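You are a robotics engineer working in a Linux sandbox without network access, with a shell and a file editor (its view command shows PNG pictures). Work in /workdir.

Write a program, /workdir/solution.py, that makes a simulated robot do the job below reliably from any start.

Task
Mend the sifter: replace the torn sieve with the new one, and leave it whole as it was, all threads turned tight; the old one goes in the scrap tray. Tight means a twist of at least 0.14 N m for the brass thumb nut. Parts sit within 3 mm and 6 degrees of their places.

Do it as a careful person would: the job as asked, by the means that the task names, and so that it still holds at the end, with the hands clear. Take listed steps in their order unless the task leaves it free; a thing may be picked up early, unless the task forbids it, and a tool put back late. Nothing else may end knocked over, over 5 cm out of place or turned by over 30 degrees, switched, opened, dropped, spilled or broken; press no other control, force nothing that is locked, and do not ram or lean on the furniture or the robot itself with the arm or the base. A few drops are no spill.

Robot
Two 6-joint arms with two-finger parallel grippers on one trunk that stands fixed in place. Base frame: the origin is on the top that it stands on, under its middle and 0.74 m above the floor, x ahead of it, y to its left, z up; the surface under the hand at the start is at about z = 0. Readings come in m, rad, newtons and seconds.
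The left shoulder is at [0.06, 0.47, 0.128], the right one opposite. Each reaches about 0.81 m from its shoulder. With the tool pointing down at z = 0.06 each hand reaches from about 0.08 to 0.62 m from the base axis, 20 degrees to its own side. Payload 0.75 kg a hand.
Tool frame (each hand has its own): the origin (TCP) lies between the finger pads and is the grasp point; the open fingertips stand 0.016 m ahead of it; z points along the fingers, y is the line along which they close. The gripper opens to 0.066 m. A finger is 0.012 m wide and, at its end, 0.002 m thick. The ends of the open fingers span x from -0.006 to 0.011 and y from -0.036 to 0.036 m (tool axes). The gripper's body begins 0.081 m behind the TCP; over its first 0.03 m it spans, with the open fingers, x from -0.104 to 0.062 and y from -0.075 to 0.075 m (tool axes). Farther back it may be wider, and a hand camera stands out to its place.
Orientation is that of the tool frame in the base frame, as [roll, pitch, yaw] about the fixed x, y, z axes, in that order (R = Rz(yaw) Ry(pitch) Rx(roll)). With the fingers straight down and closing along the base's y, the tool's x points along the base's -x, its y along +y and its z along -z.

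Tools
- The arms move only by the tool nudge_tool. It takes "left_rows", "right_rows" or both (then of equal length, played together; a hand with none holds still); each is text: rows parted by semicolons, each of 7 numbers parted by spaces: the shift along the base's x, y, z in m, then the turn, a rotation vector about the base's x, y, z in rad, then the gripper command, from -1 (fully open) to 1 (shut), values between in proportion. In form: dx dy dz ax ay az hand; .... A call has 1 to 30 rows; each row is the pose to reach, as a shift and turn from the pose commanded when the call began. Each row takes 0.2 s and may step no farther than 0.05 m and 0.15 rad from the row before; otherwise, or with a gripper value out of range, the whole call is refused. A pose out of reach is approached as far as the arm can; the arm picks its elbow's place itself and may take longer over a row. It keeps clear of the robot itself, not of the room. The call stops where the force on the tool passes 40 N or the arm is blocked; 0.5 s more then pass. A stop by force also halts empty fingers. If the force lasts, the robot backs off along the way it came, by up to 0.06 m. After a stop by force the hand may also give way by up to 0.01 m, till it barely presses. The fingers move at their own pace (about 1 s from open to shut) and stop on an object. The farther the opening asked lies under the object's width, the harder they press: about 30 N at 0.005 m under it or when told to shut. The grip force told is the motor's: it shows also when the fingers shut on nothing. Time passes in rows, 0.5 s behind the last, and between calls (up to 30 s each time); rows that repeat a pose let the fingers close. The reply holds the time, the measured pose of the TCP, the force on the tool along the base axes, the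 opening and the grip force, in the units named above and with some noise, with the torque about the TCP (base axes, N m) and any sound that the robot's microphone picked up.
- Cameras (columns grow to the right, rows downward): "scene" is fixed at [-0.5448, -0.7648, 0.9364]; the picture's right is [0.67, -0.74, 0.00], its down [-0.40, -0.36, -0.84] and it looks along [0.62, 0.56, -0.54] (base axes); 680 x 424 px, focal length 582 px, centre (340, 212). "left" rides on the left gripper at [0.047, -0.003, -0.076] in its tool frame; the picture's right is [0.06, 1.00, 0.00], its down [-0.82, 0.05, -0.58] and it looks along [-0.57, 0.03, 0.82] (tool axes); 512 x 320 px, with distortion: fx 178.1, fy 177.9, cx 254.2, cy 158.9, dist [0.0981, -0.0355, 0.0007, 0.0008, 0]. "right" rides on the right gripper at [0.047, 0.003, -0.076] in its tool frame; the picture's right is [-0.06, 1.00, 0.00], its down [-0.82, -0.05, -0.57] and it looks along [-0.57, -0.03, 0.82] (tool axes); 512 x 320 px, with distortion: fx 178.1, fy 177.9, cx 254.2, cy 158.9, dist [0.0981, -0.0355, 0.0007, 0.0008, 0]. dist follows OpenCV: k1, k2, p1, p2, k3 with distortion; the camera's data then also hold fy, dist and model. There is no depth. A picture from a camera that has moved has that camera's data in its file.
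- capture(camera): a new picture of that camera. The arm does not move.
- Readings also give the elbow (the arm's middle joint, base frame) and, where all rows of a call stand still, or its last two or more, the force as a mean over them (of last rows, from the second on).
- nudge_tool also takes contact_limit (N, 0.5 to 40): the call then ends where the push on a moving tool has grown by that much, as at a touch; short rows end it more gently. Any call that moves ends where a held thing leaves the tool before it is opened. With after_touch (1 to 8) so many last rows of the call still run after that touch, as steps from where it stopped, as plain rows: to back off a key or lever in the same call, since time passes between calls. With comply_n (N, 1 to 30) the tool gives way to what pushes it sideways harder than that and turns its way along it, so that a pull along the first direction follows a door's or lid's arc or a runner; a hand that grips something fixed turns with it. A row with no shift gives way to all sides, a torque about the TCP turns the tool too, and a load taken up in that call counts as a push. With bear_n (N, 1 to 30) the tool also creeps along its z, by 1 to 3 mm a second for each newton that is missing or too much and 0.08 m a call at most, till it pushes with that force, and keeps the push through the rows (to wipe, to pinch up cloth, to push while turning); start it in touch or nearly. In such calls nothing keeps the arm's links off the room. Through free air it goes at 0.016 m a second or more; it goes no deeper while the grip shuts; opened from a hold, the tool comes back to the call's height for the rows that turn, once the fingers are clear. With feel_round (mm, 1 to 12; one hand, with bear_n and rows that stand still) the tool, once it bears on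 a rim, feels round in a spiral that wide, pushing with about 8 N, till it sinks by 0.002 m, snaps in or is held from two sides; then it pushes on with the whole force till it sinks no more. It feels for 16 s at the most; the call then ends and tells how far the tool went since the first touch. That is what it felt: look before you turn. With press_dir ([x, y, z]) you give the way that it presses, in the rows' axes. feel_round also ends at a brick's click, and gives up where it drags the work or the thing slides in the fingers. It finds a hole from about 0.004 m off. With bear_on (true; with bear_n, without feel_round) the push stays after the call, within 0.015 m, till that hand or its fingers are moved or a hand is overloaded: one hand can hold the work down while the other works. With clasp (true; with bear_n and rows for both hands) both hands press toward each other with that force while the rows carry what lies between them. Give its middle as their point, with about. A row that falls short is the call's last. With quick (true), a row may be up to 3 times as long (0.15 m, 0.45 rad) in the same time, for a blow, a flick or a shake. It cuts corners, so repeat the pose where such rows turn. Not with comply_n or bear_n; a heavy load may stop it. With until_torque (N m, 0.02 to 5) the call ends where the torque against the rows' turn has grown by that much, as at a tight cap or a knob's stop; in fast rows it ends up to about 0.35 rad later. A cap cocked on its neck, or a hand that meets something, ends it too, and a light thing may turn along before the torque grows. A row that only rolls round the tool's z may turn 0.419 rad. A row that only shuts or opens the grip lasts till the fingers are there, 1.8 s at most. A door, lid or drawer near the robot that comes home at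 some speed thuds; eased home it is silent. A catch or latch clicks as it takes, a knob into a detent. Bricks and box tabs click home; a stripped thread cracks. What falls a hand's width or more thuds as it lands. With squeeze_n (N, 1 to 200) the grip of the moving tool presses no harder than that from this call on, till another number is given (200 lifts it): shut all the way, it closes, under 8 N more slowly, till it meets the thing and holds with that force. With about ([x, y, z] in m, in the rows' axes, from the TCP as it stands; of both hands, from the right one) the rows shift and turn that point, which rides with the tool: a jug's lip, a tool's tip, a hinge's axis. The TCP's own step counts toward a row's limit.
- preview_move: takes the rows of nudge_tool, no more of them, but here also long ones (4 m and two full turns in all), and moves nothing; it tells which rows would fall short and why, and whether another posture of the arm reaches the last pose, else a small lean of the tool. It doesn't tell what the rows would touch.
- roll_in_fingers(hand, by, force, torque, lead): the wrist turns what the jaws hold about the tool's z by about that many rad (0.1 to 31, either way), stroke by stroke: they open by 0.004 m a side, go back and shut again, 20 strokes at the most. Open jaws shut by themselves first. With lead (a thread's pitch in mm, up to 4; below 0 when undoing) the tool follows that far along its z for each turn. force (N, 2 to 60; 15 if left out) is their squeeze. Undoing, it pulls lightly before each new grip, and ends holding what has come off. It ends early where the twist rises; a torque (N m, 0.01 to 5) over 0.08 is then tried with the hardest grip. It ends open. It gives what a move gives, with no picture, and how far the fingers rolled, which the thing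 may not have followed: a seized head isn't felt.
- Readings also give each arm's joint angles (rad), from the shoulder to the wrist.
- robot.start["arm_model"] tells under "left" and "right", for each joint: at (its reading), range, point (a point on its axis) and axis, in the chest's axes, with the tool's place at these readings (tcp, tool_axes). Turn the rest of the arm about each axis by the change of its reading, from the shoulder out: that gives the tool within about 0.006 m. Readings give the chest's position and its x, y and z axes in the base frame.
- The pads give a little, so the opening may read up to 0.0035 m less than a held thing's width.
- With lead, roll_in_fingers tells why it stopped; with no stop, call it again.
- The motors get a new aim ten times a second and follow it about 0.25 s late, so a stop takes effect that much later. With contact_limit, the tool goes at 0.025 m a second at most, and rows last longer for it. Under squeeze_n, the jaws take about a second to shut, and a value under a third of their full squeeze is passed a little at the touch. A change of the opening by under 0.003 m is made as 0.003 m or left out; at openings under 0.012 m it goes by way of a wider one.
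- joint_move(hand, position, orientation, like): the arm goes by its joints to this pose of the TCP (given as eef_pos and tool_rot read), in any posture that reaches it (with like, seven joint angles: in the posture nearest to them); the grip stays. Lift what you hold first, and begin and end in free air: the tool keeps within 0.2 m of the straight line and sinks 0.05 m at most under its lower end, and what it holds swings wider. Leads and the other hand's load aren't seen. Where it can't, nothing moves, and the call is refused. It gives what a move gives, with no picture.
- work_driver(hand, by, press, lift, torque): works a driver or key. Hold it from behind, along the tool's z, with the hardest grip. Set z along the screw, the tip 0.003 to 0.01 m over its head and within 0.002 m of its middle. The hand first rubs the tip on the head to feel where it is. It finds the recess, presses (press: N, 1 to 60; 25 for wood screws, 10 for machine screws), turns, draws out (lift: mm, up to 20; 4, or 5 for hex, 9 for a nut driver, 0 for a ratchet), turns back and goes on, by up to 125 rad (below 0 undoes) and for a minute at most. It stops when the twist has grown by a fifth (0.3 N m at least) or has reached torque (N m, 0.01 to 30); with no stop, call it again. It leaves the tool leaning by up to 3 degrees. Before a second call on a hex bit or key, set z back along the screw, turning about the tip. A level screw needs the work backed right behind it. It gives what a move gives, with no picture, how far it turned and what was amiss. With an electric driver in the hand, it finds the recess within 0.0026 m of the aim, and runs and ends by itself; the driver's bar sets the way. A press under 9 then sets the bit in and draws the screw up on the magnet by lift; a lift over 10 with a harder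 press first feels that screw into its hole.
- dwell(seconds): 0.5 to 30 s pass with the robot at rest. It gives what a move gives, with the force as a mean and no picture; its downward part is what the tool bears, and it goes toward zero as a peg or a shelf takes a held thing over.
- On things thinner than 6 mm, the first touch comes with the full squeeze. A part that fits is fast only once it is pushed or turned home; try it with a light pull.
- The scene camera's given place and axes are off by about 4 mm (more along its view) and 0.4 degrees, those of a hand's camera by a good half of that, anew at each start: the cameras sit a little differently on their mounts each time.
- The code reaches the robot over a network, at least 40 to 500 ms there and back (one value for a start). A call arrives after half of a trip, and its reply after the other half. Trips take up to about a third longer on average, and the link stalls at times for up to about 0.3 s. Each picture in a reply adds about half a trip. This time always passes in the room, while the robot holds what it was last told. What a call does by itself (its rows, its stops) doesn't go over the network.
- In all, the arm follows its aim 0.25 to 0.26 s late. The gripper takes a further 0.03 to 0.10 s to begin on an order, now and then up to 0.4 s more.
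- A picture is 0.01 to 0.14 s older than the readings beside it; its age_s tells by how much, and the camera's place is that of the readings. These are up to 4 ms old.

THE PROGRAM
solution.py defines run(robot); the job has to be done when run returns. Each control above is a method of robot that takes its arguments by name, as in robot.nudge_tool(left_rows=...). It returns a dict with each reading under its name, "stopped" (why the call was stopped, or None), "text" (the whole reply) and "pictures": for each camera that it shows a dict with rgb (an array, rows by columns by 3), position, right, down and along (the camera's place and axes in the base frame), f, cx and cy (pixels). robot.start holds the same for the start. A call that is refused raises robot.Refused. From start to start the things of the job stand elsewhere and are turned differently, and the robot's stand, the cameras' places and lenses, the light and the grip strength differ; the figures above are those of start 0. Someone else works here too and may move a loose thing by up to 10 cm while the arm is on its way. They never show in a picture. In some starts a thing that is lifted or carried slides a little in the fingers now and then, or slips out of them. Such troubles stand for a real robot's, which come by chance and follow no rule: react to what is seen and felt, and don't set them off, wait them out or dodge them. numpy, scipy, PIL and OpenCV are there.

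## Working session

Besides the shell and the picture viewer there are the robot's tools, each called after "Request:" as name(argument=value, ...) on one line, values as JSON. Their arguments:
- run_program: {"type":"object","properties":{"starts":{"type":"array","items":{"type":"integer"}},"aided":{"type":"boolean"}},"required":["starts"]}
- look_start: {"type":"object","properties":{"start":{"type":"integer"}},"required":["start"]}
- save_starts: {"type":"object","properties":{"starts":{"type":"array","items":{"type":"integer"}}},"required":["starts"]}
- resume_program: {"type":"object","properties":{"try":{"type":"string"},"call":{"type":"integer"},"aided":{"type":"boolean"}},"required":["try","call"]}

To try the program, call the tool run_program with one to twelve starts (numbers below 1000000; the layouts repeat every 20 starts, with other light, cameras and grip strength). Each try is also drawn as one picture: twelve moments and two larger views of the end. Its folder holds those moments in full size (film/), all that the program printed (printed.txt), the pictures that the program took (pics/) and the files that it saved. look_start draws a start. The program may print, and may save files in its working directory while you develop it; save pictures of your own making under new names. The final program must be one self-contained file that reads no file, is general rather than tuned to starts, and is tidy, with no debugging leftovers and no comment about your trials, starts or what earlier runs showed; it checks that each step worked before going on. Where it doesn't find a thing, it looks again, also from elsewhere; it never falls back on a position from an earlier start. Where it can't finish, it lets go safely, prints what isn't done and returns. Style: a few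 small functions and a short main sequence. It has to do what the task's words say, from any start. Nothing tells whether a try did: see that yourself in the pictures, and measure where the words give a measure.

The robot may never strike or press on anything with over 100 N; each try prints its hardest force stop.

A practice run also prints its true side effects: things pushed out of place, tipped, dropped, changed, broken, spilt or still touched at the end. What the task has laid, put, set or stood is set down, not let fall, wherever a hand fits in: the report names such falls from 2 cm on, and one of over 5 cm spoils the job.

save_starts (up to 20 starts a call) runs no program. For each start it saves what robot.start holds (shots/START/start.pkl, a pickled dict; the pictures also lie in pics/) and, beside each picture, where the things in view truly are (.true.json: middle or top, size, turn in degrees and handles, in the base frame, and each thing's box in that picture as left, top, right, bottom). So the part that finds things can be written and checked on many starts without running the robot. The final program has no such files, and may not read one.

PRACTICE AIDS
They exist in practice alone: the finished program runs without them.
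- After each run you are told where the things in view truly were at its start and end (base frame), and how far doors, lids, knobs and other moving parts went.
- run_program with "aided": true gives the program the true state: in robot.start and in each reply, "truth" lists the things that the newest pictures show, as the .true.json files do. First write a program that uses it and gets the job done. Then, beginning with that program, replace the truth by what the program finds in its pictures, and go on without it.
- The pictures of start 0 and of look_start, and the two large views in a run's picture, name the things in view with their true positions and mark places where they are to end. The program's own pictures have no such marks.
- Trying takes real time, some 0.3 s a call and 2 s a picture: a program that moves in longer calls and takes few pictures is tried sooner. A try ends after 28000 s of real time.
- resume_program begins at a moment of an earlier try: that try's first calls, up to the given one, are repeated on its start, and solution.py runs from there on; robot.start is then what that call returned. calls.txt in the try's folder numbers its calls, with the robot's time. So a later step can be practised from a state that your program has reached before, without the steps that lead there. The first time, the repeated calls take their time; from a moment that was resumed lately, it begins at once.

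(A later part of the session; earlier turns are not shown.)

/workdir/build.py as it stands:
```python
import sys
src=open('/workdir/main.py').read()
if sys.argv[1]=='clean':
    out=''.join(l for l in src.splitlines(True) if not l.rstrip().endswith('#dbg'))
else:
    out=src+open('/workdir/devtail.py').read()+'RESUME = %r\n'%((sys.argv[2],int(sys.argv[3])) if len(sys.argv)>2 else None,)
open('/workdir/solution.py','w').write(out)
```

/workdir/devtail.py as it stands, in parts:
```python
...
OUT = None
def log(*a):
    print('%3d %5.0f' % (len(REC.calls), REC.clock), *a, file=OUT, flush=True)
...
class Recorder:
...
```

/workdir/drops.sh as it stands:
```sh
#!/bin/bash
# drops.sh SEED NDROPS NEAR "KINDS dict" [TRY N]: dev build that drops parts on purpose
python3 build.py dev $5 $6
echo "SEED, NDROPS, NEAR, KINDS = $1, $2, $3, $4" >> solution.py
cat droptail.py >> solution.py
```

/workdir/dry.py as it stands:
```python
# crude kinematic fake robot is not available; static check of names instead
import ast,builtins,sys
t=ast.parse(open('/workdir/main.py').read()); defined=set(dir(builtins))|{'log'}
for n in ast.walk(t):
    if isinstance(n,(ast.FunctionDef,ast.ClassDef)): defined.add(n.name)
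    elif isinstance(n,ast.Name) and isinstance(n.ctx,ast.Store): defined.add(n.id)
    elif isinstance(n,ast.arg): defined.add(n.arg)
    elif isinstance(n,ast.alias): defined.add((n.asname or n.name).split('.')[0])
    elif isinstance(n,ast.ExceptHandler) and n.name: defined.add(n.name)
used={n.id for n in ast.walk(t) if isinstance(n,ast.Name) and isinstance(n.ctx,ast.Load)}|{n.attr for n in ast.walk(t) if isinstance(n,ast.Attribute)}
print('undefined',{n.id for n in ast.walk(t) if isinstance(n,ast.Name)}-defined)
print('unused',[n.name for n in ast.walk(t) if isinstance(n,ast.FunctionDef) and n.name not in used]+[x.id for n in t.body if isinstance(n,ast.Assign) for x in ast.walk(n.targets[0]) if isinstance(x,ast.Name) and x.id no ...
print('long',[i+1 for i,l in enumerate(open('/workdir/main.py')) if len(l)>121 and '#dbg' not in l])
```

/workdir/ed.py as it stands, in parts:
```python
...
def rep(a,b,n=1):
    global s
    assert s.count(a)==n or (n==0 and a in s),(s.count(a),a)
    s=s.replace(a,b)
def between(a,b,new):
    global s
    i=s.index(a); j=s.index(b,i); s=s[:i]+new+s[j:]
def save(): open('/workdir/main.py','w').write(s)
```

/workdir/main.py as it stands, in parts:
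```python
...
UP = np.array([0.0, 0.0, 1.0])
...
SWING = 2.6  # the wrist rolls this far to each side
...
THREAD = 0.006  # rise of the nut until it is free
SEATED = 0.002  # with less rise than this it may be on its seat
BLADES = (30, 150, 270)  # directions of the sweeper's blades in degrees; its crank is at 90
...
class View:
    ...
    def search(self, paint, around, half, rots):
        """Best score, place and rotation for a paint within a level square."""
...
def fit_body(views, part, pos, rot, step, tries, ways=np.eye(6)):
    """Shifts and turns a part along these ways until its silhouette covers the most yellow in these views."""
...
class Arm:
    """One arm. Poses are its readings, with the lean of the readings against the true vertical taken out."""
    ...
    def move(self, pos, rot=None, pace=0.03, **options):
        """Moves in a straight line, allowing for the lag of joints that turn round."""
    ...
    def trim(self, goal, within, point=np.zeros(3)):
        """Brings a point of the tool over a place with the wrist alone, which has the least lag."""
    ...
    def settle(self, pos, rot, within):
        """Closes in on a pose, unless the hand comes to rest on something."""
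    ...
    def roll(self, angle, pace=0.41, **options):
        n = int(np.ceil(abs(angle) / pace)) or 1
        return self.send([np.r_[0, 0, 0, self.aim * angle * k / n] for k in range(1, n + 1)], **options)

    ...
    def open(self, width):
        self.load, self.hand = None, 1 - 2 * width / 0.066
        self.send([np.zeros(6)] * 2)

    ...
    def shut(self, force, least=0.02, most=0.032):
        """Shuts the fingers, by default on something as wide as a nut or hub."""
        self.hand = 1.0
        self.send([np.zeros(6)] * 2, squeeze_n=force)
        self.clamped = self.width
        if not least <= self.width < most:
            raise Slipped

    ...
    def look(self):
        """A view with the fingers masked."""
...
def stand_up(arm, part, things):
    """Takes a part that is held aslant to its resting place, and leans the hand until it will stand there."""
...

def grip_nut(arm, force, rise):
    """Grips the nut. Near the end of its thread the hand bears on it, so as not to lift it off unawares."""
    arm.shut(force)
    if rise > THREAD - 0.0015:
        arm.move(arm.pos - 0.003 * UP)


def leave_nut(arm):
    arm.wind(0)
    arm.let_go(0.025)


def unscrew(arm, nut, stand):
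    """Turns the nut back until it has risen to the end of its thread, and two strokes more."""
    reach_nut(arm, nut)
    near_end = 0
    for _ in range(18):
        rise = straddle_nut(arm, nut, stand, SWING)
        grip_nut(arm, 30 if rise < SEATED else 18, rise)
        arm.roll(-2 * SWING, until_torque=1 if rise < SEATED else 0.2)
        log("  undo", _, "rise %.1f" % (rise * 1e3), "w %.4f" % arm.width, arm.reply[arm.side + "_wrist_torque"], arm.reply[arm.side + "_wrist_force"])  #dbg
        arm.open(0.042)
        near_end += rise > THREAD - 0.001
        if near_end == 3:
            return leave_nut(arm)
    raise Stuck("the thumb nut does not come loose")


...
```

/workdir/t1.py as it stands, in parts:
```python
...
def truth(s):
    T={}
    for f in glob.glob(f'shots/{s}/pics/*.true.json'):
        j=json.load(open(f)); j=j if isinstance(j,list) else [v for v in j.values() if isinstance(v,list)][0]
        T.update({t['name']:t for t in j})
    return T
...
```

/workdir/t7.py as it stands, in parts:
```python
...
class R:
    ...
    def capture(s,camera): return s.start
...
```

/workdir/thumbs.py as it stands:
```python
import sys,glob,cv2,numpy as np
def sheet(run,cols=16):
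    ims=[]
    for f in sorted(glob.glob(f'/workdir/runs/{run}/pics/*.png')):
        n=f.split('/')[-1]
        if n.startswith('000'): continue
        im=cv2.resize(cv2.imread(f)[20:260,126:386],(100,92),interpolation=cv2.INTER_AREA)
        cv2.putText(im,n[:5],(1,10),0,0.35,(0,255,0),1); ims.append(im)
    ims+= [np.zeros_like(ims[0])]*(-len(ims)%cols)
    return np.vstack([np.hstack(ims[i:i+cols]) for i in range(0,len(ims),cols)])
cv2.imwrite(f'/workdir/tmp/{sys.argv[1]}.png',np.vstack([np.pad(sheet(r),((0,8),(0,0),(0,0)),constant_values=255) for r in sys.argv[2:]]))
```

View /workdir/tmp/a.png

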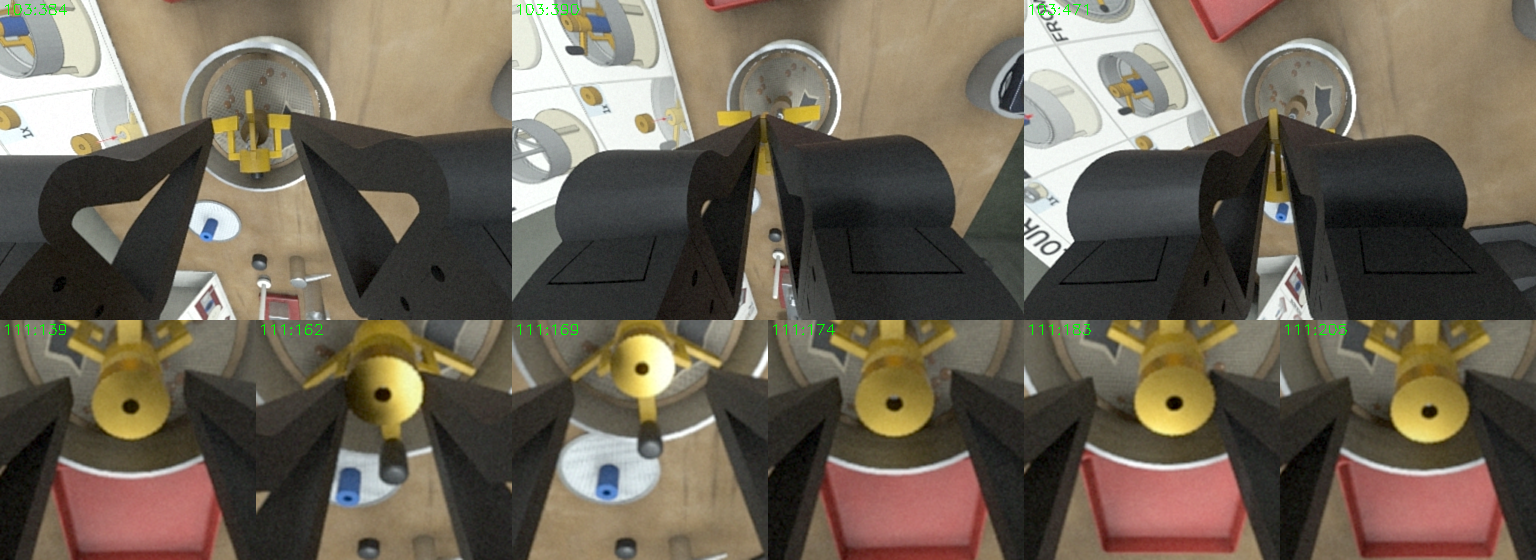

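```bash
cd /workdir && cp solution.py final_031.py && cp main.py main_031.py
grep -h "lifted q" runs/02[5-9]*/out.txt runs/030*/out.txt | awk '$7<0.02{print $5,$7}' | sort -k2 | tr '\n' ';'
cat > solution.py <<'E'
def run(robot):
    r = robot.capture(camera="right")
    print(r["right_eef_pos"], r["right_width"], [(t["centre"], t["tilt"]) for t in r["truth"] if "nut" in t["name"]])
E
```

```text
-0.00 0.0000;-0.02 0.0000;0.00 0.0000;0.00 0.0000;0.00 0.0000;0.00 0.0000;0.07 0.0000;0.17 0.0000;0.60 0.0030;
```

Request:
resume_program(try="031_start111", call=179, aided=true)

```text
start 111: the program crashed; ended at 310 s after 1 calls; force stops 0; side effects: none; picture: runs/032_start111/film.png
truly, at the start (base frame, m): new sieve middle [0.375, 0.188, 0.02], turned -8.0 degrees; yellow sweeper middle [0.315, -0.008, 0.104], turned -90.0 degrees; brass thumb nut middle [0.315, -0.01, 0.132], turned -90.0 degrees; torn sieve middle [0.315, -0.01, 0.084], turned -90.0 degrees; scrap tray top [0.32, -0.23, 0.004], turned -90.0 degrees; sifter stand middle [0.315, -0.01, 0.068], turned -90.0 degrees; scrap tray middle [0.32, -0.23, 0.015], turned -90.0 degrees; filling nozzle middle [0.261, 0.354, 0.025], turned -65.0 degrees; leaflet middle [0.606, -0.018, 0.133], turned -91.0 degrees; black push cap middle [0.375, 0.365, 0.011], turned -90.0 degrees; pump barrel middle [0.255, 0.45, 0.043], turned -90.0 degrees; white piston middle [0.375, 0.45, 0.059], turned -90.0 degrees
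truly, at the end (base frame, m): new sieve middle [0.375, 0.188, 0.02], turned -8.0 degrees; yellow sweeper middle [0.315, -0.007, 0.104], turned -87.0 degrees; brass thumb nut middle [0.355, -0.02, 0.075], turned 27.0 degrees; torn sieve middle [0.316, -0.009, 0.084], turned -90.0 degrees; scrap tray top [0.32, -0.23, 0.004], turned -90.0 degrees; sifter stand middle [0.315, -0.01, 0.068], turned -90.0 degrees; scrap tray middle [0.32, -0.23, 0.015], turned -90.0 degrees; leaflet middle [0.606, -0.018, 0.133], turned -91.0 degrees; filling nozzle middle [0.261, 0.354, 0.025], turned -65.0 degrees; pump barrel middle [0.255, 0.45, 0.043], turned -90.0 degrees; black push cap middle [0.375, 0.365, 0.011], turned -90.0 degrees; white piston middle [0.375, 0.45, 0.059], turned -90.0 degrees
Traceback (most recent call last):
  File "solution.py", line 3, in run
    print(r["right_eef_pos"], r["right_width"], [(t["centre"], t["tilt"]) for t in r["truth"] if "nut" in t["name"]])
          ~^^^^^^^^^^^^^^^^^
KeyError: 'right_eef_pos'
```

```bash
cd /workdir && cat > solution.py <<'E'
def run(robot):
    s = robot.start
    print(s["right_eef_pos"], s["right_width"], s["right_wrist_force"], s["right_tool_rot"], s["stopped"])
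    r = robot.capture(camera="right")
    print([(t["centre"], t["tilt"]) for t in r["truth"] if "nut" in t["name"]])
E
```

```text
(no output)
```

Request:
resume_program(try="031_start111", call=178, aided=true)

```text
start 111: the program ran to its end; ended at 308 s after 1 calls; force stops 0; side effects: sifter nut is still touched; picture: runs/033_start111/film.png
truly, at the start (base frame, m): new sieve middle [0.375, 0.188, 0.02], turned -8.0 degrees; yellow sweeper middle [0.315, -0.008, 0.104], turned -90.0 degrees; brass thumb nut middle [0.315, -0.01, 0.132], turned -90.0 degrees; torn sieve middle [0.315, -0.01, 0.084], turned -90.0 degrees; scrap tray top [0.32, -0.23, 0.004], turned -90.0 degrees; sifter stand middle [0.315, -0.01, 0.068], turned -90.0 degrees; scrap tray middle [0.32, -0.23, 0.015], turned -90.0 degrees; filling nozzle middle [0.261, 0.354, 0.025], turned -65.0 degrees; leaflet middle [0.606, -0.018, 0.133], turned -91.0 degrees; black push cap middle [0.375, 0.365, 0.011], turned -90.0 degrees; pump barrel middle [0.255, 0.45, 0.043], turned -90.0 degrees; white piston middle [0.375, 0.45, 0.059], turned -90.0 degrees
truly, at the end (base frame, m): new sieve middle [0.375, 0.188, 0.02], turned -8.0 degrees; yellow sweeper middle [0.316, -0.007, 0.104], turned -90.0 degrees; brass thumb nut middle [0.318, -0.01, 0.144], turned -110.0 degrees; torn sieve middle [0.316, -0.009, 0.084], turned -90.0 degrees; scrap tray top [0.32, -0.23, 0.004], turned -90.0 degrees; sifter stand middle [0.315, -0.01, 0.068], turned -90.0 degrees; scrap tray middle [0.32, -0.23, 0.015], turned -90.0 degrees; leaflet middle [0.606, -0.018, 0.133], turned -91.0 degrees; filling nozzle middle [0.261, 0.354, 0.025], turned -65.0 degrees;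 pump barrel middle [0.255, 0.45, 0.043], turned -90.0 degrees; black push cap middle [0.375, 0.365, 0.011], turned -90.0 degrees; white piston middle [0.375, 0.45, 0.059], turned -90.0 degrees
[0.3176, -0.0043, 0.157] 0.0271 [3.2, 5.3, 4.4] [3.125, -0.005, 0.536] None
[([0.318, -0.01, 0.144], 3)]
```

Request:
resume_program(try="031_start111", call=177, aided=true)

```text
start 111: the program ran to its end; ended at 305 s after 1 calls; force stops 0; side effects: sifter nut is still touched; picture: runs/034_start111/film.png
truly, at the start (base frame, m): new sieve middle [0.375, 0.188, 0.02], turned -8.0 degrees; yellow sweeper middle [0.315, -0.008, 0.104], turned -90.0 degrees; brass thumb nut middle [0.315, -0.01, 0.132], turned -90.0 degrees; torn sieve middle [0.315, -0.01, 0.084], turned -90.0 degrees; scrap tray top [0.32, -0.23, 0.004], turned -90.0 degrees; sifter stand middle [0.315, -0.01, 0.068], turned -90.0 degrees; scrap tray middle [0.32, -0.23, 0.015], turned -90.0 degrees; filling nozzle middle [0.261, 0.354, 0.025], turned -65.0 degrees; leaflet middle [0.606, -0.018, 0.133], turned -91.0 degrees; black push cap middle [0.375, 0.365, 0.011], turned -90.0 degrees; pump barrel middle [0.255, 0.45, 0.043], turned -90.0 degrees; white piston middle [0.375, 0.45, 0.059], turned -90.0 degrees
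truly, at the end (base frame, m): new sieve middle [0.375, 0.188, 0.02], turned -8.0 degrees; yellow sweeper middle [0.316, -0.007, 0.104], turned -90.0 degrees; brass thumb nut middle [0.315, -0.01, 0.138], turned -47.0 degrees; torn sieve middle [0.316, -0.009, 0.084], turned -90.0 degrees; scrap tray top [0.32, -0.23, 0.004], turned -90.0 degrees; sifter stand middle [0.315, -0.01, 0.068], turned -90.0 degrees; scrap tray middle [0.32, -0.23, 0.015], turned -90.0 degrees; leaflet middle [0.606, -0.018, 0.133], turned -91.0 degrees; filling nozzle middle [0.261, 0.354, 0.025], turned -65.0 degrees; pump barrel middle [0.255, 0.45, 0.043], turned -90.0 degrees; black push cap middle [0.375, 0.365, 0.011], turned -90.0 degrees; white piston middle [0.375, 0.45, 0.059], turned -90.0 degrees
[0.3139, -0.0036, 0.1512] 0.0271 [2.4, 5.2, 1.2] [3.125, -0.003, 1.637] None
[([0.315, -0.01, 0.138], 0)]
```

```bash
cd /workdir && cp final_031.py solution.py
python3 - <<'E'
import pickle,glob,re,numpy as np
out={'undo':[],'screw':[]}
for f in sorted(glob.glob('runs/02[7-9]*/rec.pkl')+glob.glob('runs/030*/rec.pkl')):
    s,c=pickle.load(open(f,'rb')); rise=None
    for l in open(f.replace('rec.pkl','out.txt')):
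        w=l.split()
        if 'on post? thumb' in l: rise=float(re.search(r'\[([^]]*)\]',l).group(1).split()[2])
        if len(w)>2 and w[2] in out and rise>4.5:
            i=int(w[0])-1; side='left' if 'left_rows' in c[i][1] else 'right'; k=side+'_eef_pos'
            j=i-1
            while 'squeeze_n' not in c[j][1]: j-=1
            d=(np.array(c[i][2][k])-c[j][2][k])*1e3
            out[w[2]].append((round(d[2],1),round(np.hypot(*d[:2]),1),rise,f.split('/')[1],i+1))
for k,v in out.items():
    z=np.array([x[0] for x in v]); print(k,len(v),np.percentile(z,[0,5,25,50,75,95,99,100]).round(1)); print([tuple(map(str,x)) for x in sorted(v)[-6:]])
E
```

```text
undo 142 [-4.4 -1.3 -0.4  0.1  0.5  1.5  3.6  5.4]
[('1.8', '2.0', '4.51', '030_start70', '103'), ('2.5', '1.8', '5.77', '027_start40', '87'), ('2.6', '2.6', '6.21', '027_start36', '112'), ('3.3', '1.5', '6.17', '029_start58', '120'), ('3.8', '1.5', '6.68', '030_start72', '167'), ('5.4', '5.9', '6.55', '029_start58', '133')]
screw 69 [-5.5 -3.6 -1.6 -0.9 -0.6 -0.3 -0.2 -0.1]
[('-0.4', '1.4', '5.49', '030_start69', '510'), ('-0.4', '2.1', '5.66', '027_start46', '464'), ('-0.3', '2.6', '4.76', '027_start52', '853'), ('-0.2', '2.1', '5.16', '029_start54', '683'), ('-0.2', '4.1', '5.57', '030_start66', '530'), ('-0.1', '2.3', '5.41', '029_start51', '391')]
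```

```bash
cd /workdir && python3 - <<'E'
from ed import *
between('''    log("  lifted q %.2f"''','''def stand_up(''','''    log("  lifted q %.2f" % fit_body([arm.look()], part, part.pos, part.rot, 0.003, 30).share, "w %.4f" % arm.width)  #dbg
    if arm.width < 0.001:  # a blade may read as nothing, so the sweeper counts as missed only if it still lies there
        if part is things.nut or fit_body([arm.look()], part, part.pos, part.rot, 0.003, 30).share > 0.2:
            raise Slipped


''')
save()
E
grep -n "def stand_up" -B8 -A2 main.py | cut -c1-140; cat ed.py; cat jump44.py
```

```text
917-    arm.take(part, -0.001, opening - 0.002)
918-    arm.move(pos + rise * UP, rot, pace=0.01)
919-    log("  lifted q %.2f" % fit_body([arm.look()], part, part.pos, part.rot, 0.003, 30).share, "w %.4f" % arm.width)  #dbg
920-    if arm.width < 0.001:  # a blade may read as nothing, so the sweeper counts as missed only if it still lies there
921-        if part is things.nut or fit_body([arm.look()], part, part.pos, part.rot, 0.003, 30).share > 0.2:
922-            raise Slipped
923-
924-
925:def stand_up(arm, part, things):
926-    """Takes a part that is held aslant to its resting place, and leans the hand until it will stand there."""
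927-    arm.move(part.rest * FLAT + arm.pos[2] * UP)
# usage: from ed import *; rep(a,b); save()
s=open('/workdir/main.py').read()
def rep(a,b,n=1):
    global s
    assert s.count(a)==n or (n==0 and a in s),(s.count(a),a)
    s=s.replace(a,b)
def between(a,b,new):
    global s
    i=s.index(a); j=s.index(b,i); s=s[:i]+new+s[j:]
def save(): open('/workdir/main.py','w').write(s)
# ---- dev only: resumes with the nut lying near the sifter
def mend(left, right, things):
    stand, tray, nut, sweeper, torn, new = things
    left.open(0.066); get_ready(left); find(left, stand, things)
    for p in (new, sweeper): p.pos, p.on_post, p.done = stand.pos + p.seat * UP, True, True
    sweeper.heading, sweeper.rest, torn.done = 0.0, np.array([0.09, 0.14, 0]), True
    nut.pos, nut.rest, nut.dropped, nut.on_post, nut.threaded = np.array([0.2, 0.12, 0.01]), np.array([0.06, 0.235, 0]), True, False, False
    persist(put_on, left, nut, things)
_R = Recorder.__init__
def _i(s, robot, resume=None):
    _R(s, robot); s.start = {**pickle.load(open('/workdir/runs/027_start44/rec.pkl', 'rb'))[0], **robot.start}
Recorder.__init__ = _i
```

```bash
cd /workdir && python3 - <<'E'
from ed import *
between('def grip_nut(','def leave_nut(','''def grip_nut(arm, force, rise):
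    """Grips the nut. Near the end of its thread the hand bears on it, so as not to lift it off unawares."""
    arm.shut(force)
    if rise > LAST_TURNS:
        arm.move(arm.pos - 0.003 * UP)


def undo_stroke(arm, rise):
    """Turns the nut back by one stroke. If it rides up with the hand, it is put down again before it is let go."""
    grip_nut(arm, 30 if rise < SEATED else 18, rise)
    start = arm.pos
    arm.roll(-2 * SWING, until_torque=1 if rise < SEATED else 0.2)
    log("  undo", 0, "rise %.1f" % (rise * 1e3), "w %.4f" % arm.width, "moved", (arm.pos - start) * 1e3, arm.reply[arm.side + "_wrist_force"])  #dbg
    if rise > LAST_TURNS and arm.pos[2] > start[2] + 0.002:
        arm.trim(start, 0.0007)
        arm.settle(start, arm.rot, 0.001)
        log("  PUT BACK", (arm.pos - start) * 1e3)  #dbg
    arm.open(0.042)


''')
between('''        grip_nut(arm, 30 if rise < SEATED else 18, rise)
        arm.roll(-2''','''        near_end += ''','''        undo_stroke(arm, rise)
''')
rep('''SEATED = 0.002  #''','''LAST_TURNS = 0.0045  # with more rise than this it may come free in one stroke
SEATED = 0.002  #''')
save()
E
python3 dry.py; sed -n '/^def grip_nut/,/^def screw_on/p' main.py | cut -c1-130
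cat > jump111.py <<'E'
# ---- dev only: resumes with the nut gripped before its last undo stroke
def run(robot):
    global REC, OUT
    REC = Recorder(robot); OUT = sys.stdout
    REC.start = {**pickle.load(open('/workdir/runs/030_start71/rec.pkl', 'rb'))[0], **robot.start}
    arm = Arm(REC, 'right'); arm.aim = arm.read.apply(UP); arm.hand = 1.0
    start = np.array([0.3139, -0.0036, 0.1512])
    log((arm.pos - start) * 1e3)
    arm.trim(start, 0.0007); arm.look(); arm.settle(start, arm.rot, 0.001); log((arm.pos - start) * 1e3); arm.look()
    arm.open(0.042); arm.look(); leave_nut(arm); arm.look()
import sys
E
python3 build.py dev && cat jump111.py >> solution.py
```

```text
undefined set()
unused ['run', '__init__', '__init__']
long []
def grip_nut(arm, force, rise):
    """Grips the nut. Near the end of its thread the hand bears on it, so as not to lift it off unawares."""
    arm.shut(force)
    if rise > LAST_TURNS:
        arm.move(arm.pos - 0.003 * UP)


def undo_stroke(arm, rise):
    """Turns the nut back by one stroke. If it rides up with the hand, it is put down again before it is let go."""
    grip_nut(arm, 30 if rise < SEATED else 18, rise)
    start = arm.pos
    arm.roll(-2 * SWING, until_torque=1 if rise < SEATED else 0.2)
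    log("  undo", 0, "rise %.1f" % (rise * 1e3), "w %.4f" % arm.width, "moved", (arm.pos - start) * 1e3, arm.reply[arm.side + "_wr
    if rise > LAST_TURNS and arm.pos[2] > start[2] + 0.002:
        arm.trim(start, 0.0007)
        arm.settle(start, arm.rot, 0.001)
        log("  PUT BACK", (arm.pos - start) * 1e3)  #dbg
    arm.open(0.042)


def leave_nut(arm):
    arm.wind(0)
    arm.let_go(0.025)


def unscrew(arm, nut, stand):
    """Turns the nut back until it has risen to the end of its thread, and two strokes more."""
    reach_nut(arm, nut)
    near_end = 0
    for _ in range(18):
        rise = straddle_nut(arm, nut, stand, SWING)
        undo_stroke(arm, rise)
        near_end += rise > THREAD - 0.001
        if near_end == 3:
            return leave_nut(arm)
    raise Stuck("the thumb nut does not come loose")


def screw_on(arm, nut, stand):
```

Request:
resume_program(try="031_start111", call=178, aided=true)

```text
start 111: the program ran to its end; ended at 324 s after 14 calls; force stops 0; side effects: none; picture: runs/035_start111/film.png
truly, at the start (base frame, m): new sieve middle [0.375, 0.188, 0.02], turned -8.0 degrees; yellow sweeper middle [0.315, -0.008, 0.104], turned -90.0 degrees; brass thumb nut middle [0.315, -0.01, 0.132], turned -90.0 degrees; torn sieve middle [0.315, -0.01, 0.084], turned -90.0 degrees; scrap tray top [0.32, -0.23, 0.004], turned -90.0 degrees; sifter stand middle [0.315, -0.01, 0.068], turned -90.0 degrees; scrap tray middle [0.32, -0.23, 0.015], turned -90.0 degrees; filling nozzle middle [0.261, 0.354, 0.025], turned -65.0 degrees; leaflet middle [0.606, -0.018, 0.133], turned -91.0 degrees; black push cap middle [0.375, 0.365, 0.011], turned -90.0 degrees; pump barrel middle [0.255, 0.45, 0.043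], turned -90.0 degrees; white piston middle [0.375, 0.45, 0.059], turned -90.0 degrees
truly, at the end (base frame, m): new sieve middle [0.375, 0.188, 0.02], turned -8.0 degrees; yellow sweeper middle [0.316, -0.007, 0.104], turned -90.0 degrees; brass thumb nut middle [0.315, -0.01, 0.138], turned -140.0 degrees; torn sieve middle [0.316, -0.009, 0.084], turned -90.0 degrees; scrap tray top [0.32, -0.23, 0.004], turned -90.0 degrees; sifter stand middle [0.315, -0.01, 0.068], turned -90.0 degrees; scrap tray middle [0.32, -0.23, 0.015], turned -90.0 degrees; filling nozzle middle [0.261, 0.354, 0.025], turned -65.0 degrees; leaflet middle [0.606, -0.018, 0.133], turned -91.0 degrees; pump barrel middle [0.255, 0.45, 0.043], turned -90.0 degrees; black push cap middle [0.375, 0.365, 0.011], turned -90.0 degrees; white piston middle [0.375, 0.45, 0.059], turned -90.0 degrees
  0     0 [ 3.7 -0.7  5.8]
  5   314     trimmed [-0.9  0.8 -1.9]
  6   314       T new [375, 188, 20] -8.0 0 sweeper [316, -7, 104] -90.0 0 nut [315, -10, 140] -110.0 2 torn [316, -9, 84] -90.0 0
  7   315     trimmed [-0.8  0.5 -1.3]
  7   315 [ 0.8 -0.5  1.3]
  8   315       T new [375, 188, 20] -8.0 0 sweeper [316, -7, 104] -90.0 0 nut [315, -10, 139] -111.0 1 torn [316, -9, 84] -90.0 0
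 10   317       T new [375, 188, 20] -8.0 0 sweeper [316, -7, 104] -90.0 0 nut [315, -10, 138] -112.0 0 torn [316, -9, 84] -90.0 0
 11   320   wobble [-13.97 -41.33   1.34] 2.6
 14   323       T new [375, 188, 20] -8.0 0 sweeper [316, -7, 104] -90.0 0 nut [315, -10, 138] -140.0 0 torn [316, -9, 84] -90.0 0
```

```bash
cd /workdir && cp main.py main_036.py
./drops.sh 21 1 0.9 "{('take_off','sweeper'):4,('put_on','sweeper'):1}"
```

```text
(no output)
```

Request:
run_program(starts=[74,75,76,77,78,79,80,81,82,83], aided=true)

```text
start 74: the program ran to its end; ended at 856 s after 476 calls; force stops 0; side effects: none; picture: runs/036_start74/film.png
truly, at the start (base frame, m): new sieve middle [0.363, 0.126, 0.02], turned 179.0 degrees; yellow sweeper middle [0.315, -0.058, 0.104], turned -90.0 degrees; brass thumb nut middle [0.315, -0.06, 0.132], turned -90.0 degrees; torn sieve middle [0.315, -0.06, 0.084], turned -90.0 degrees; scrap tray top [0.32, -0.28, 0.004], turned -90.0 degrees; white piston middle [0.375, 0.4, 0.059], turned -90.0 degrees; scrap tray middle [0.32, -0.28, 0.015], turned -90.0 degrees; filler base middle [0.345, 0.59, 0.035], turned -90.0 degrees; leaflet middle [0.604, 0.59, 0.133], turned -90.0 degrees; black push cap middle [0.375, 0.315, 0.011], turned -90.0 degrees; filling nozzle middle [0.261, 0.304, 0.025], turned -65.0 degrees; sifter stand middle [0.315, -0.06, 0.068], turned -90.0 degrees; cream hopper middle [0.365, 0.8, 0.06], turned -90.0 degrees; leaflet middle [0.598, -0.002, 0.133], turned -93.0 degrees
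truly, at the end (base frame, m): new sieve middle [0.315, -0.06, 0.084], turned 179.0 degrees; yellow sweeper middle [0.315, -0.058, 0.104], turned -91.0 degrees; brass thumb nut middle [0.315, -0.06, 0.132], turned 151.0 degrees; torn sieve middle [0.319, -0.274, 0.024], turned -90.0 degrees; scrap tray top [0.32, -0.28, 0.004], turned -90.0 degrees; filling nozzle middle [0.261, 0.304, 0.025], turned -65.0 degrees; scrap tray middle [0.32, -0.28, 0.015], turned -90.0 degrees; white piston middle [0.375, 0.4, 0.059], turned -90.0 degrees; black push cap middle [0.375, 0.315, 0.011], turned -90.0 degrees; sifter stand middle [0.315, -0.06, 0.068], turned -90.0 degrees

start 75: the program ran to its end; ended at 833 s after 464 calls; force stops 0; side effects: none; picture: runs/036_start75/film.png
truly, at the start (base frame, m): new sieve middle [0.213, 0.149, 0.02], turned -39.0 degrees; yellow sweeper middle [0.265, -0.058, 0.104], turned -90.0 degrees; brass thumb nut middle [0.265, -0.06, 0.132], turned -90.0 degrees; torn sieve middle [0.265, -0.06, 0.084], turned -90.0 degrees; scrap tray top [0.27, -0.28, 0.004], turned -90.0 degrees; sifter stand middle [0.265, -0.06, 0.068], turned -90.0 degrees; scrap tray middle [0.27, -0.28, 0.015], turned -90.0 degrees; leaflet middle [0.537, -0.179, 0.133], turned -82.0 degrees; filling nozzle middle [0.211, 0.304, 0.025], turned -65.0 degrees; black push cap middle [0.325, 0.315, 0.011], turned -90.0 degrees; white piston middle [0.325, 0.4, 0.059], turned -90.0 degrees; pump barrel middle [0.205, 0.4, 0.043], turned -90.0 degrees
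truly, at the end (base frame, m): new sieve middle [0.295, -0.056, 0.127], turned -23.0 degrees; yellow sweeper middle [0.081, -0.129, 0.034], turned -88.0 degrees; brass thumb nut middle [0.05, -0.231, 0.007], turned -154.0 degrees; torn sieve middle [0.269, -0.293, 0.024], turned -110.0 degrees; scrap tray top [0.27, -0.28, 0.004], turned -90.0 degrees; filling nozzle middle [0.211, 0.304, 0.025], turned -65.0 degrees; pump barrel middle [0.205, 0.4, 0.043], turned -90.0 degrees; scrap tray middle [0.27, -0.28, 0.015], turned -90.0 degrees; white piston middle [0.325, 0.4, 0.059], turned -90.0 degrees; black push cap middle [0.325, 0.315, 0.011], turned -90.0 degrees; sifter stand middle [0.296, -0.088, 0.068], turned -111.0 degrees; filler base middle [0.295, 0.59, 0.035], turned -90.0 degrees; valve holder middle [0.18, 0.59, 0.009], turned -90.0 degrees; leaflet middle [0.537, -0.179, 0.133], turned -82.0 degrees
Stopped: the sifter was not found
Not done: the thumb nut is not back on the post and tight
Not done: the sweeper is not back on the new sieve
Not done: the new sieve is not in the sifter

start 76: the program ran to its end; ended at 702 s after 476 calls; force stops 0; side effects: none; picture: runs/036_start76/film.png
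truly, at the start (base frame, m): new sieve middle [0.334, 0.214, 0.02], turned 14.0 degrees; yellow sweeper middle [0.315, -0.008, 0.104], turned -90.0 degrees; brass thumb nut middle [0.315, -0.01, 0.132], turned -90.0 degrees; torn sieve middle [0.315, -0.01, 0.084], turned -90.0 degrees; scrap tray top [0.32, -0.23, 0.004], turned -90.0 degrees; scrap tray middle [0.32, -0.23, 0.015], turned -90.0 degrees; sifter stand middle [0.315, -0.01, 0.068], turned -90.0 degrees; filling nozzle middle [0.261, 0.354, 0.025], turned -65.0 degrees; leaflet middle [0.594, -0.03, 0.133], turned -96.0 degrees; black push cap middle [0.375, 0.365, 0.011], turned -90.0 degrees; pump barrel middle [0.255, 0.45, 0.043], turned -90.0 degrees; white piston middle [0.375, 0.45, 0.059], turned -90.0 degrees
truly, at the end (base frame, m): new sieve middle [0.315, -0.01, 0.084], turned 23.0 degrees; yellow sweeper middle [0.315, -0.009, 0.104], turned -91.0 degrees; brass thumb nut middle [0.315, -0.01, 0.132], turned 3.0 degrees; torn sieve middle [0.323, -0.229, 0.024], turned -91.0 degrees; scrap tray top [0.32, -0.23, 0.004], turned -90.0 degrees; filling nozzle middle [0.261, 0.354, 0.025], turned -65.0 degrees; scrap tray middle [0.32, -0.23, 0.015], turned -90.0 degrees; black push cap middle [0.375, 0.365, 0.011], turned -90.0 degrees; sifter stand middle [0.315, -0.01, 0.068], turned -90.0 degrees

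start 77: the program ran to its end; ended at 835 s after 531 calls; force stops 0; side effects: none; picture: runs/036_start77/film.png
truly, at the start (base frame, m): new sieve middle [0.261, 0.25, 0.02], turned -60.0 degrees; yellow sweeper middle [0.265, 0.042, 0.104], turned -90.0 degrees; brass thumb nut middle [0.265, 0.04, 0.132], turned -90.0 degrees; torn sieve middle [0.265, 0.04, 0.084], turned -90.0 degrees; scrap tray top [0.27, -0.18, 0.004], turned -90.0 degrees; leaflet middle [0.524, 0.145, 0.133], turned -84.0 degrees; sifter stand middle [0.265, 0.04, 0.068], turned -90.0 degrees; scrap tray middle [0.27, -0.18, 0.015], turned -90.0 degrees; filling nozzle middle [0.211, 0.404, 0.025], turned -65.0 degrees; black push cap middle [0.325, 0.415, 0.011], turned -90.0 degrees; white piston middle [0.325, 0.5, 0.059], turned -90.0 degrees; pump barrel middle [0.205, 0.5, 0.043], turned -90.0 degrees
truly, at the end (base frame, m): new sieve middle [0.265, 0.04, 0.084], turned -62.0 degrees; yellow sweeper middle [0.265, 0.042, 0.104], turned -90.0 degrees; brass thumb nut middle [0.265, 0.04, 0.132], turned -42.0 degrees; torn sieve middle [0.273, -0.17, 0.024], turned -90.0 degrees; scrap tray top [0.27, -0.18, 0.004], turned -90.0 degrees; filling nozzle middle [0.211, 0.404, 0.025], turned -65.0 degrees; scrap tray middle [0.27, -0.18, 0.015], turned -90.0 degrees; pump barrel middle [0.205, 0.5, 0.043], turned -90.0 degrees; black push cap middle [0.325, 0.415, 0.011], turned -90.0 degrees; white piston middle [0.325, 0.5, 0.059], turned -90.0 degrees; sifter stand middle [0.265, 0.04, 0.068], turned -90.0 degrees; leaflet middle [0.524, 0.145, 0.133], turned -84.0 degrees

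start 78: the program ran to its end; ended at 756 s after 502 calls; force stops 0; side effects: none; picture: runs/036_start78/film.png
truly, at the start (base frame, m): new sieve middle [0.336, 0.184, 0.02], turned -160.0 degrees; yellow sweeper middle [0.315, -0.008, 0.104], turned -90.0 degrees; brass thumb nut middle [0.315, -0.01, 0.132], turned -90.0 degrees; torn sieve middle [0.315, -0.01, 0.084], turned -90.0 degrees; scrap tray top [0.32, -0.23, 0.004], turned -90.0 degrees; scrap tray middle [0.32, -0.23, 0.015], turned -90.0 degrees; sifter stand middle [0.315, -0.01, 0.068], turned -90.0 degrees; filling nozzle middle [0.261, 0.354, 0.025], turned -65.0 degrees; leaflet middle [0.564, 0.04, 0.133], turned -88.0 degrees; black push cap middle [0.375, 0.365, 0.011], turned -90.0 degrees; pump barrel middle [0.255, 0.45, 0.043], turned -90.0 degrees; white piston middle [0.375, 0.45, 0.059], turned -90.0 degrees
truly, at the end (base frame, m): new sieve middle [0.315, -0.009, 0.084], turned -153.0 degrees; yellow sweeper middle [0.315, -0.008, 0.104], turned -91.0 degrees; brass thumb nut middle [0.315, -0.01, 0.132], turned 5.0 degrees; torn sieve middle [0.322, -0.226, 0.024], turned -89.0 degrees; scrap tray top [0.32, -0.23, 0.004], turned -90.0 degrees; filling nozzle middle [0.261, 0.354, 0.025], turned -65.0 degrees; pump barrel middle [0.255, 0.45, 0.043], turned -90.0 degrees; scrap tray middle [0.32, -0.23, 0.015], turned -90.0 degrees; black push cap middle [0.375, 0.365, 0.011], turned -90.0 degrees; white piston middle [0.375, 0.45, 0.059], turned -90.0 degrees; sifter stand middle [0.315, -0.01, 0.068], turned -90.0 degrees

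start 79: the program ran to its end; ended at 686 s after 468 calls; force stops 0; side effects: none; picture: runs/036_start79/film.png
truly, at the start (base frame, m): new sieve middle [0.316, 0.192, 0.02], turned -12.0 degrees; yellow sweeper middle [0.265, -0.008, 0.104], turned -90.0 degrees; brass thumb nut middle [0.265, -0.01, 0.132], turned -90.0 degrees; torn sieve middle [0.265, -0.01, 0.084], turned -90.0 degrees; scrap tray top [0.27, -0.23, 0.004], turned -90.0 degrees; scrap tray middle [0.27, -0.23, 0.015], turned -90.0 degrees; sifter stand middle [0.265, -0.01, 0.068], turned -90.0 degrees; leaflet middle [0.546, -0.107, 0.133], turned -82.0 degrees; filling nozzle middle [0.211, 0.354, 0.025], turned -65.0 degrees; black push cap middle [0.325, 0.365, 0.011], turned -90.0 degrees; white piston middle [0.325, 0.45, 0.059], turned -90.0 degrees; pump barrel middle [0.205, 0.45, 0.043], turned -90.0 degrees
truly, at the end (base frame, m): new sieve middle [0.265, -0.009, 0.084], turned -13.0 degrees; yellow sweeper middle [0.265, -0.009, 0.104], turned -90.0 degrees; brass thumb nut middle [0.265, -0.01, 0.132], turned 24.0 degrees; torn sieve middle [0.268, -0.23, 0.024], turned -89.0 degrees; scrap tray top [0.27, -0.23, 0.004], turned -90.0 degrees; filling nozzle middle [0.211, 0.354, 0.025], turned -65.0 degrees; pump barrel middle [0.205, 0.45, 0.043], turned -90.0 degrees; scrap tray middle [0.27, -0.23, 0.015], turned -90.0 degrees; black push cap middle [0.325, 0.365, 0.011], turned -90.0 degrees; white piston middle [0.325, 0.45, 0.059], turned -90.0 degrees; sifter stand middle [0.265, -0.01, 0.068], turned -90.0 degrees; leaflet middle [0.546, -0.107, 0.133], turned -82.0 degrees; valve holder middle [0.18, 0.64, 0.009], turned -90.0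 degrees; filler base middle [0.295, 0.64, 0.035], turned -90.0 degrees

start 80: the program ran to its end; ended at 801 s after 482 calls; force stops 0; side effects: none; picture: runs/036_start80/film.png
truly, at the start (base frame, m): new sieve middle [0.241, 0.305, 0.02], turned 139.0 degrees; yellow sweeper middle [0.315, 0.092, 0.104], turned -90.0 degrees; brass thumb nut middle [0.315, 0.09, 0.132], turned -90.0 degrees; torn sieve middle [0.315, 0.09, 0.084], turned -90.0 degrees; scrap tray top [0.32, -0.13, 0.004], turned -90.0 degrees; sifter stand middle [0.315, 0.09, 0.068], turned -90.0 degrees; leaflet middle [0.533, 0.085, 0.133], turned -90.0 degrees; filling nozzle middle [0.261, 0.454, 0.025], turned -65.0 degrees; black push cap middle [0.375, 0.465, 0.011], turned -90.0 degrees; pump barrel middle [0.255, 0.55, 0.043], turned -90.0 degrees; white piston middle [0.375, 0.55, 0.059], turned -90.0 degrees; gift box left inner wall middle [0.195, -0.761, 0.001], turned to 0.0 degrees (shut 90.0, open 0.0); scrap tray middle [0.32, -0.13, 0.015], turned -90.0 degrees
truly, at the end (base frame, m): new sieve middle [0.315, 0.09, 0.084], turned 138.0 degrees; yellow sweeper middle [0.315, 0.092, 0.104], turned -90.0 degrees; brass thumb nut middle [0.315, 0.09, 0.132], turned 22.0 degrees; torn sieve middle [0.32, -0.133, 0.024], turned -89.0 degrees; scrap tray top [0.32, -0.13, 0.004], turned -90.0 degrees; filling nozzle middle [0.261, 0.454, 0.025], turned -65.0 degrees; scrap tray middle [0.32, -0.13, 0.015], turned -90.0 degrees; pump barrel middle [0.255, 0.55, 0.043], turned -90.0 degrees; sifter stand middle [0.315, 0.09, 0.068], turned -90.0 degrees; black push cap middle [0.375, 0.465, 0.011], turned -90.0 degrees; white piston middle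 [0.375, 0.55, 0.059], turned -90.0 degrees
truly, parts that move: gift box left inner wall turns from 90 (shut) to 0 (open) degrees: 0 at the start, 0 to 0 on the way, 0 at the end

start 81: the program ran to its end; ended at 829 s after 469 calls; force stops 0; side effects: none; picture: runs/036_start81/film.png
truly, at the start (base frame, m): new sieve middle [0.295, 0.126, 0.02], turned -94.0 degrees; yellow sweeper middle [0.265, -0.058, 0.104], turned -90.0 degrees; brass thumb nut middle [0.265, -0.06, 0.132], turned -90.0 degrees; torn sieve middle [0.265, -0.06, 0.084], turned -90.0 degrees; scrap tray top [0.27, -0.28, 0.004], turned -90.0 degrees; sifter stand middle [0.265, -0.06, 0.068], turned -90.0 degrees; scrap tray middle [0.27, -0.28, 0.015], turned -90.0 degrees; leaflet middle [0.529, 0.029, 0.133], turned -76.0 degrees; filling nozzle middle [0.211, 0.304, 0.025], turned -65.0 degrees; black push cap middle [0.325, 0.315, 0.011], turned -90.0 degrees; white piston middle [0.325, 0.4, 0.059], turned -90.0 degrees; pump barrel middle [0.205, 0.4, 0.043], turned -90.0 degrees
truly, at the end (base frame, m): new sieve middle [0.274, -0.067, 0.084], turned -103.0 degrees; yellow sweeper middle [0.273, -0.065, 0.104], turned -100.0 degrees; brass thumb nut middle [0.273, -0.067, 0.132], turned -6.0 degrees; torn sieve middle [0.272, -0.277, 0.024], turned -90.0 degrees; scrap tray top [0.27, -0.28, 0.004], turned -90.0 degrees; filling nozzle middle [0.211, 0.304, 0.025], turned -65.0 degrees; pump barrel middle [0.205, 0.4, 0.043], turned -90.0 degrees; scrap tray middle [0.27, -0.28, 0.015], turned -90.0 degrees; white piston middle [0.325, 0.4, 0.059], turned -90.0 degrees; black push cap middle [0.325, 0.315, 0.011], turned -90.0 degrees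; sifter stand middle [0.273, -0.067, 0.068], turned -98.0 degrees; valve holder middle [0.18, 0.59, 0.009], turned -90.0 degrees; filler base middle [0.295, 0.59, 0.035], turned -90.0 degrees

start 82: the program ran to its end; ended at 766 s after 439 calls; force stops 0; side effects: none; picture: runs/036_start82/film.png
truly, at the start (base frame, m): new sieve middle [0.265, 0.253, 0.02], turned 15.0 degrees; yellow sweeper middle [0.315, 0.042, 0.104], turned -90.0 degrees; brass thumb nut middle [0.315, 0.04, 0.132], turned -90.0 degrees; torn sieve middle [0.315, 0.04, 0.084], turned -90.0 degrees; scrap tray top [0.32, -0.18, 0.004], turned -90.0 degrees; sifter stand middle [0.315, 0.04, 0.068], turned -90.0 degrees; scrap tray middle [0.32, -0.18, 0.015], turned -90.0 degrees; filling nozzle middle [0.261, 0.404, 0.025], turned -65.0 degrees; black push cap middle [0.375, 0.415, 0.011], turned -90.0 degrees; pump barrel middle [0.255, 0.5, 0.043], turned -90.0 degrees; leaflet middle [0.608, -0.05, 0.133], turned -90.0 degrees; white piston middle [0.375, 0.5, 0.059], turned -90.0 degrees
truly, at the end (base frame, m): new sieve middle [0.315, 0.04, 0.084], turned 16.0 degrees; yellow sweeper middle [0.315, 0.042, 0.104], turned -90.0 degrees; brass thumb nut middle [0.315, 0.04, 0.132], turned -32.0 degrees; torn sieve middle [0.328, -0.184, 0.024], turned -93.0 degrees; scrap tray top [0.32, -0.18, 0.004], turned -90.0 degrees; filling nozzle middle [0.261, 0.404, 0.025], turned -65.0 degrees; scrap tray middle [0.32, -0.18, 0.015], turned -90.0 degrees; pump barrel middle [0.255, 0.5, 0.043], turned -90.0 degrees; black push cap middle [0.375, 0.415, 0.011], turned -90.0 degrees; white piston middle [0.375, 0.5, 0.059], turned -90.0 degrees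; sifter stand middle [0.315, 0.04, 0.068], turned -90.0 degrees

start 83: the program ran to its end; ended at 955 s after 580 calls; force stops 0; side effects: none; picture: runs/036_start83/film.png
truly, at the start (base frame, m): new sieve middle [0.408, 0.204, 0.02], turned -111.0 degrees; yellow sweeper middle [0.315, -0.008, 0.104], turned -90.0 degrees; brass thumb nut middle [0.315, -0.01, 0.132], turned -90.0 degrees; torn sieve middle [0.315, -0.01, 0.084], turned -90.0 degrees; scrap tray top [0.32, -0.23, 0.004], turned -90.0 degrees; scrap tray middle [0.32, -0.23, 0.015], turned -90.0 degrees; sifter stand middle [0.315, -0.01, 0.068], turned -90.0 degrees; leaflet middle [0.595, -0.142, 0.133], turned -96.0 degrees; filling nozzle middle [0.261, 0.354, 0.025], turned -65.0 degrees; black push cap middle [0.375, 0.365, 0.011], turned -90.0 degrees; pump barrel middle [0.255, 0.45, 0.043], turned -90.0 degrees; white piston middle [0.375, 0.45, 0.059], turned -90.0 degrees
truly, at the end (base frame, m): new sieve middle [0.315, -0.01, 0.084], turned -111.0 degrees; yellow sweeper middle [0.315, -0.008, 0.104], turned -91.0 degrees; brass thumb nut middle [0.315, -0.01, 0.132], turned 27.0 degrees; torn sieve middle [0.322, -0.235, 0.024], turned -88.0 degrees; scrap tray top [0.32, -0.232, 0.004], turned -89.0 degrees; filling nozzle middle [0.261, 0.354, 0.025], turned -65.0 degrees; pump barrel middle [0.255, 0.45, 0.043], turned -90.0 degrees; scrap tray middle [0.32, -0.232, 0.015], turned -89.0 degrees; black push cap middle [0.375, 0.365, 0.011], turned -90.0 degrees; white piston middle [0.375, 0.45, 0.059], turned -90.0 degrees; sifter stand middle [0.315, -0.01, 0.068], turned -90.0 degrees; valve holder middle [0.23, 0.64, 0.009], turned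 -90.0 degrees
```

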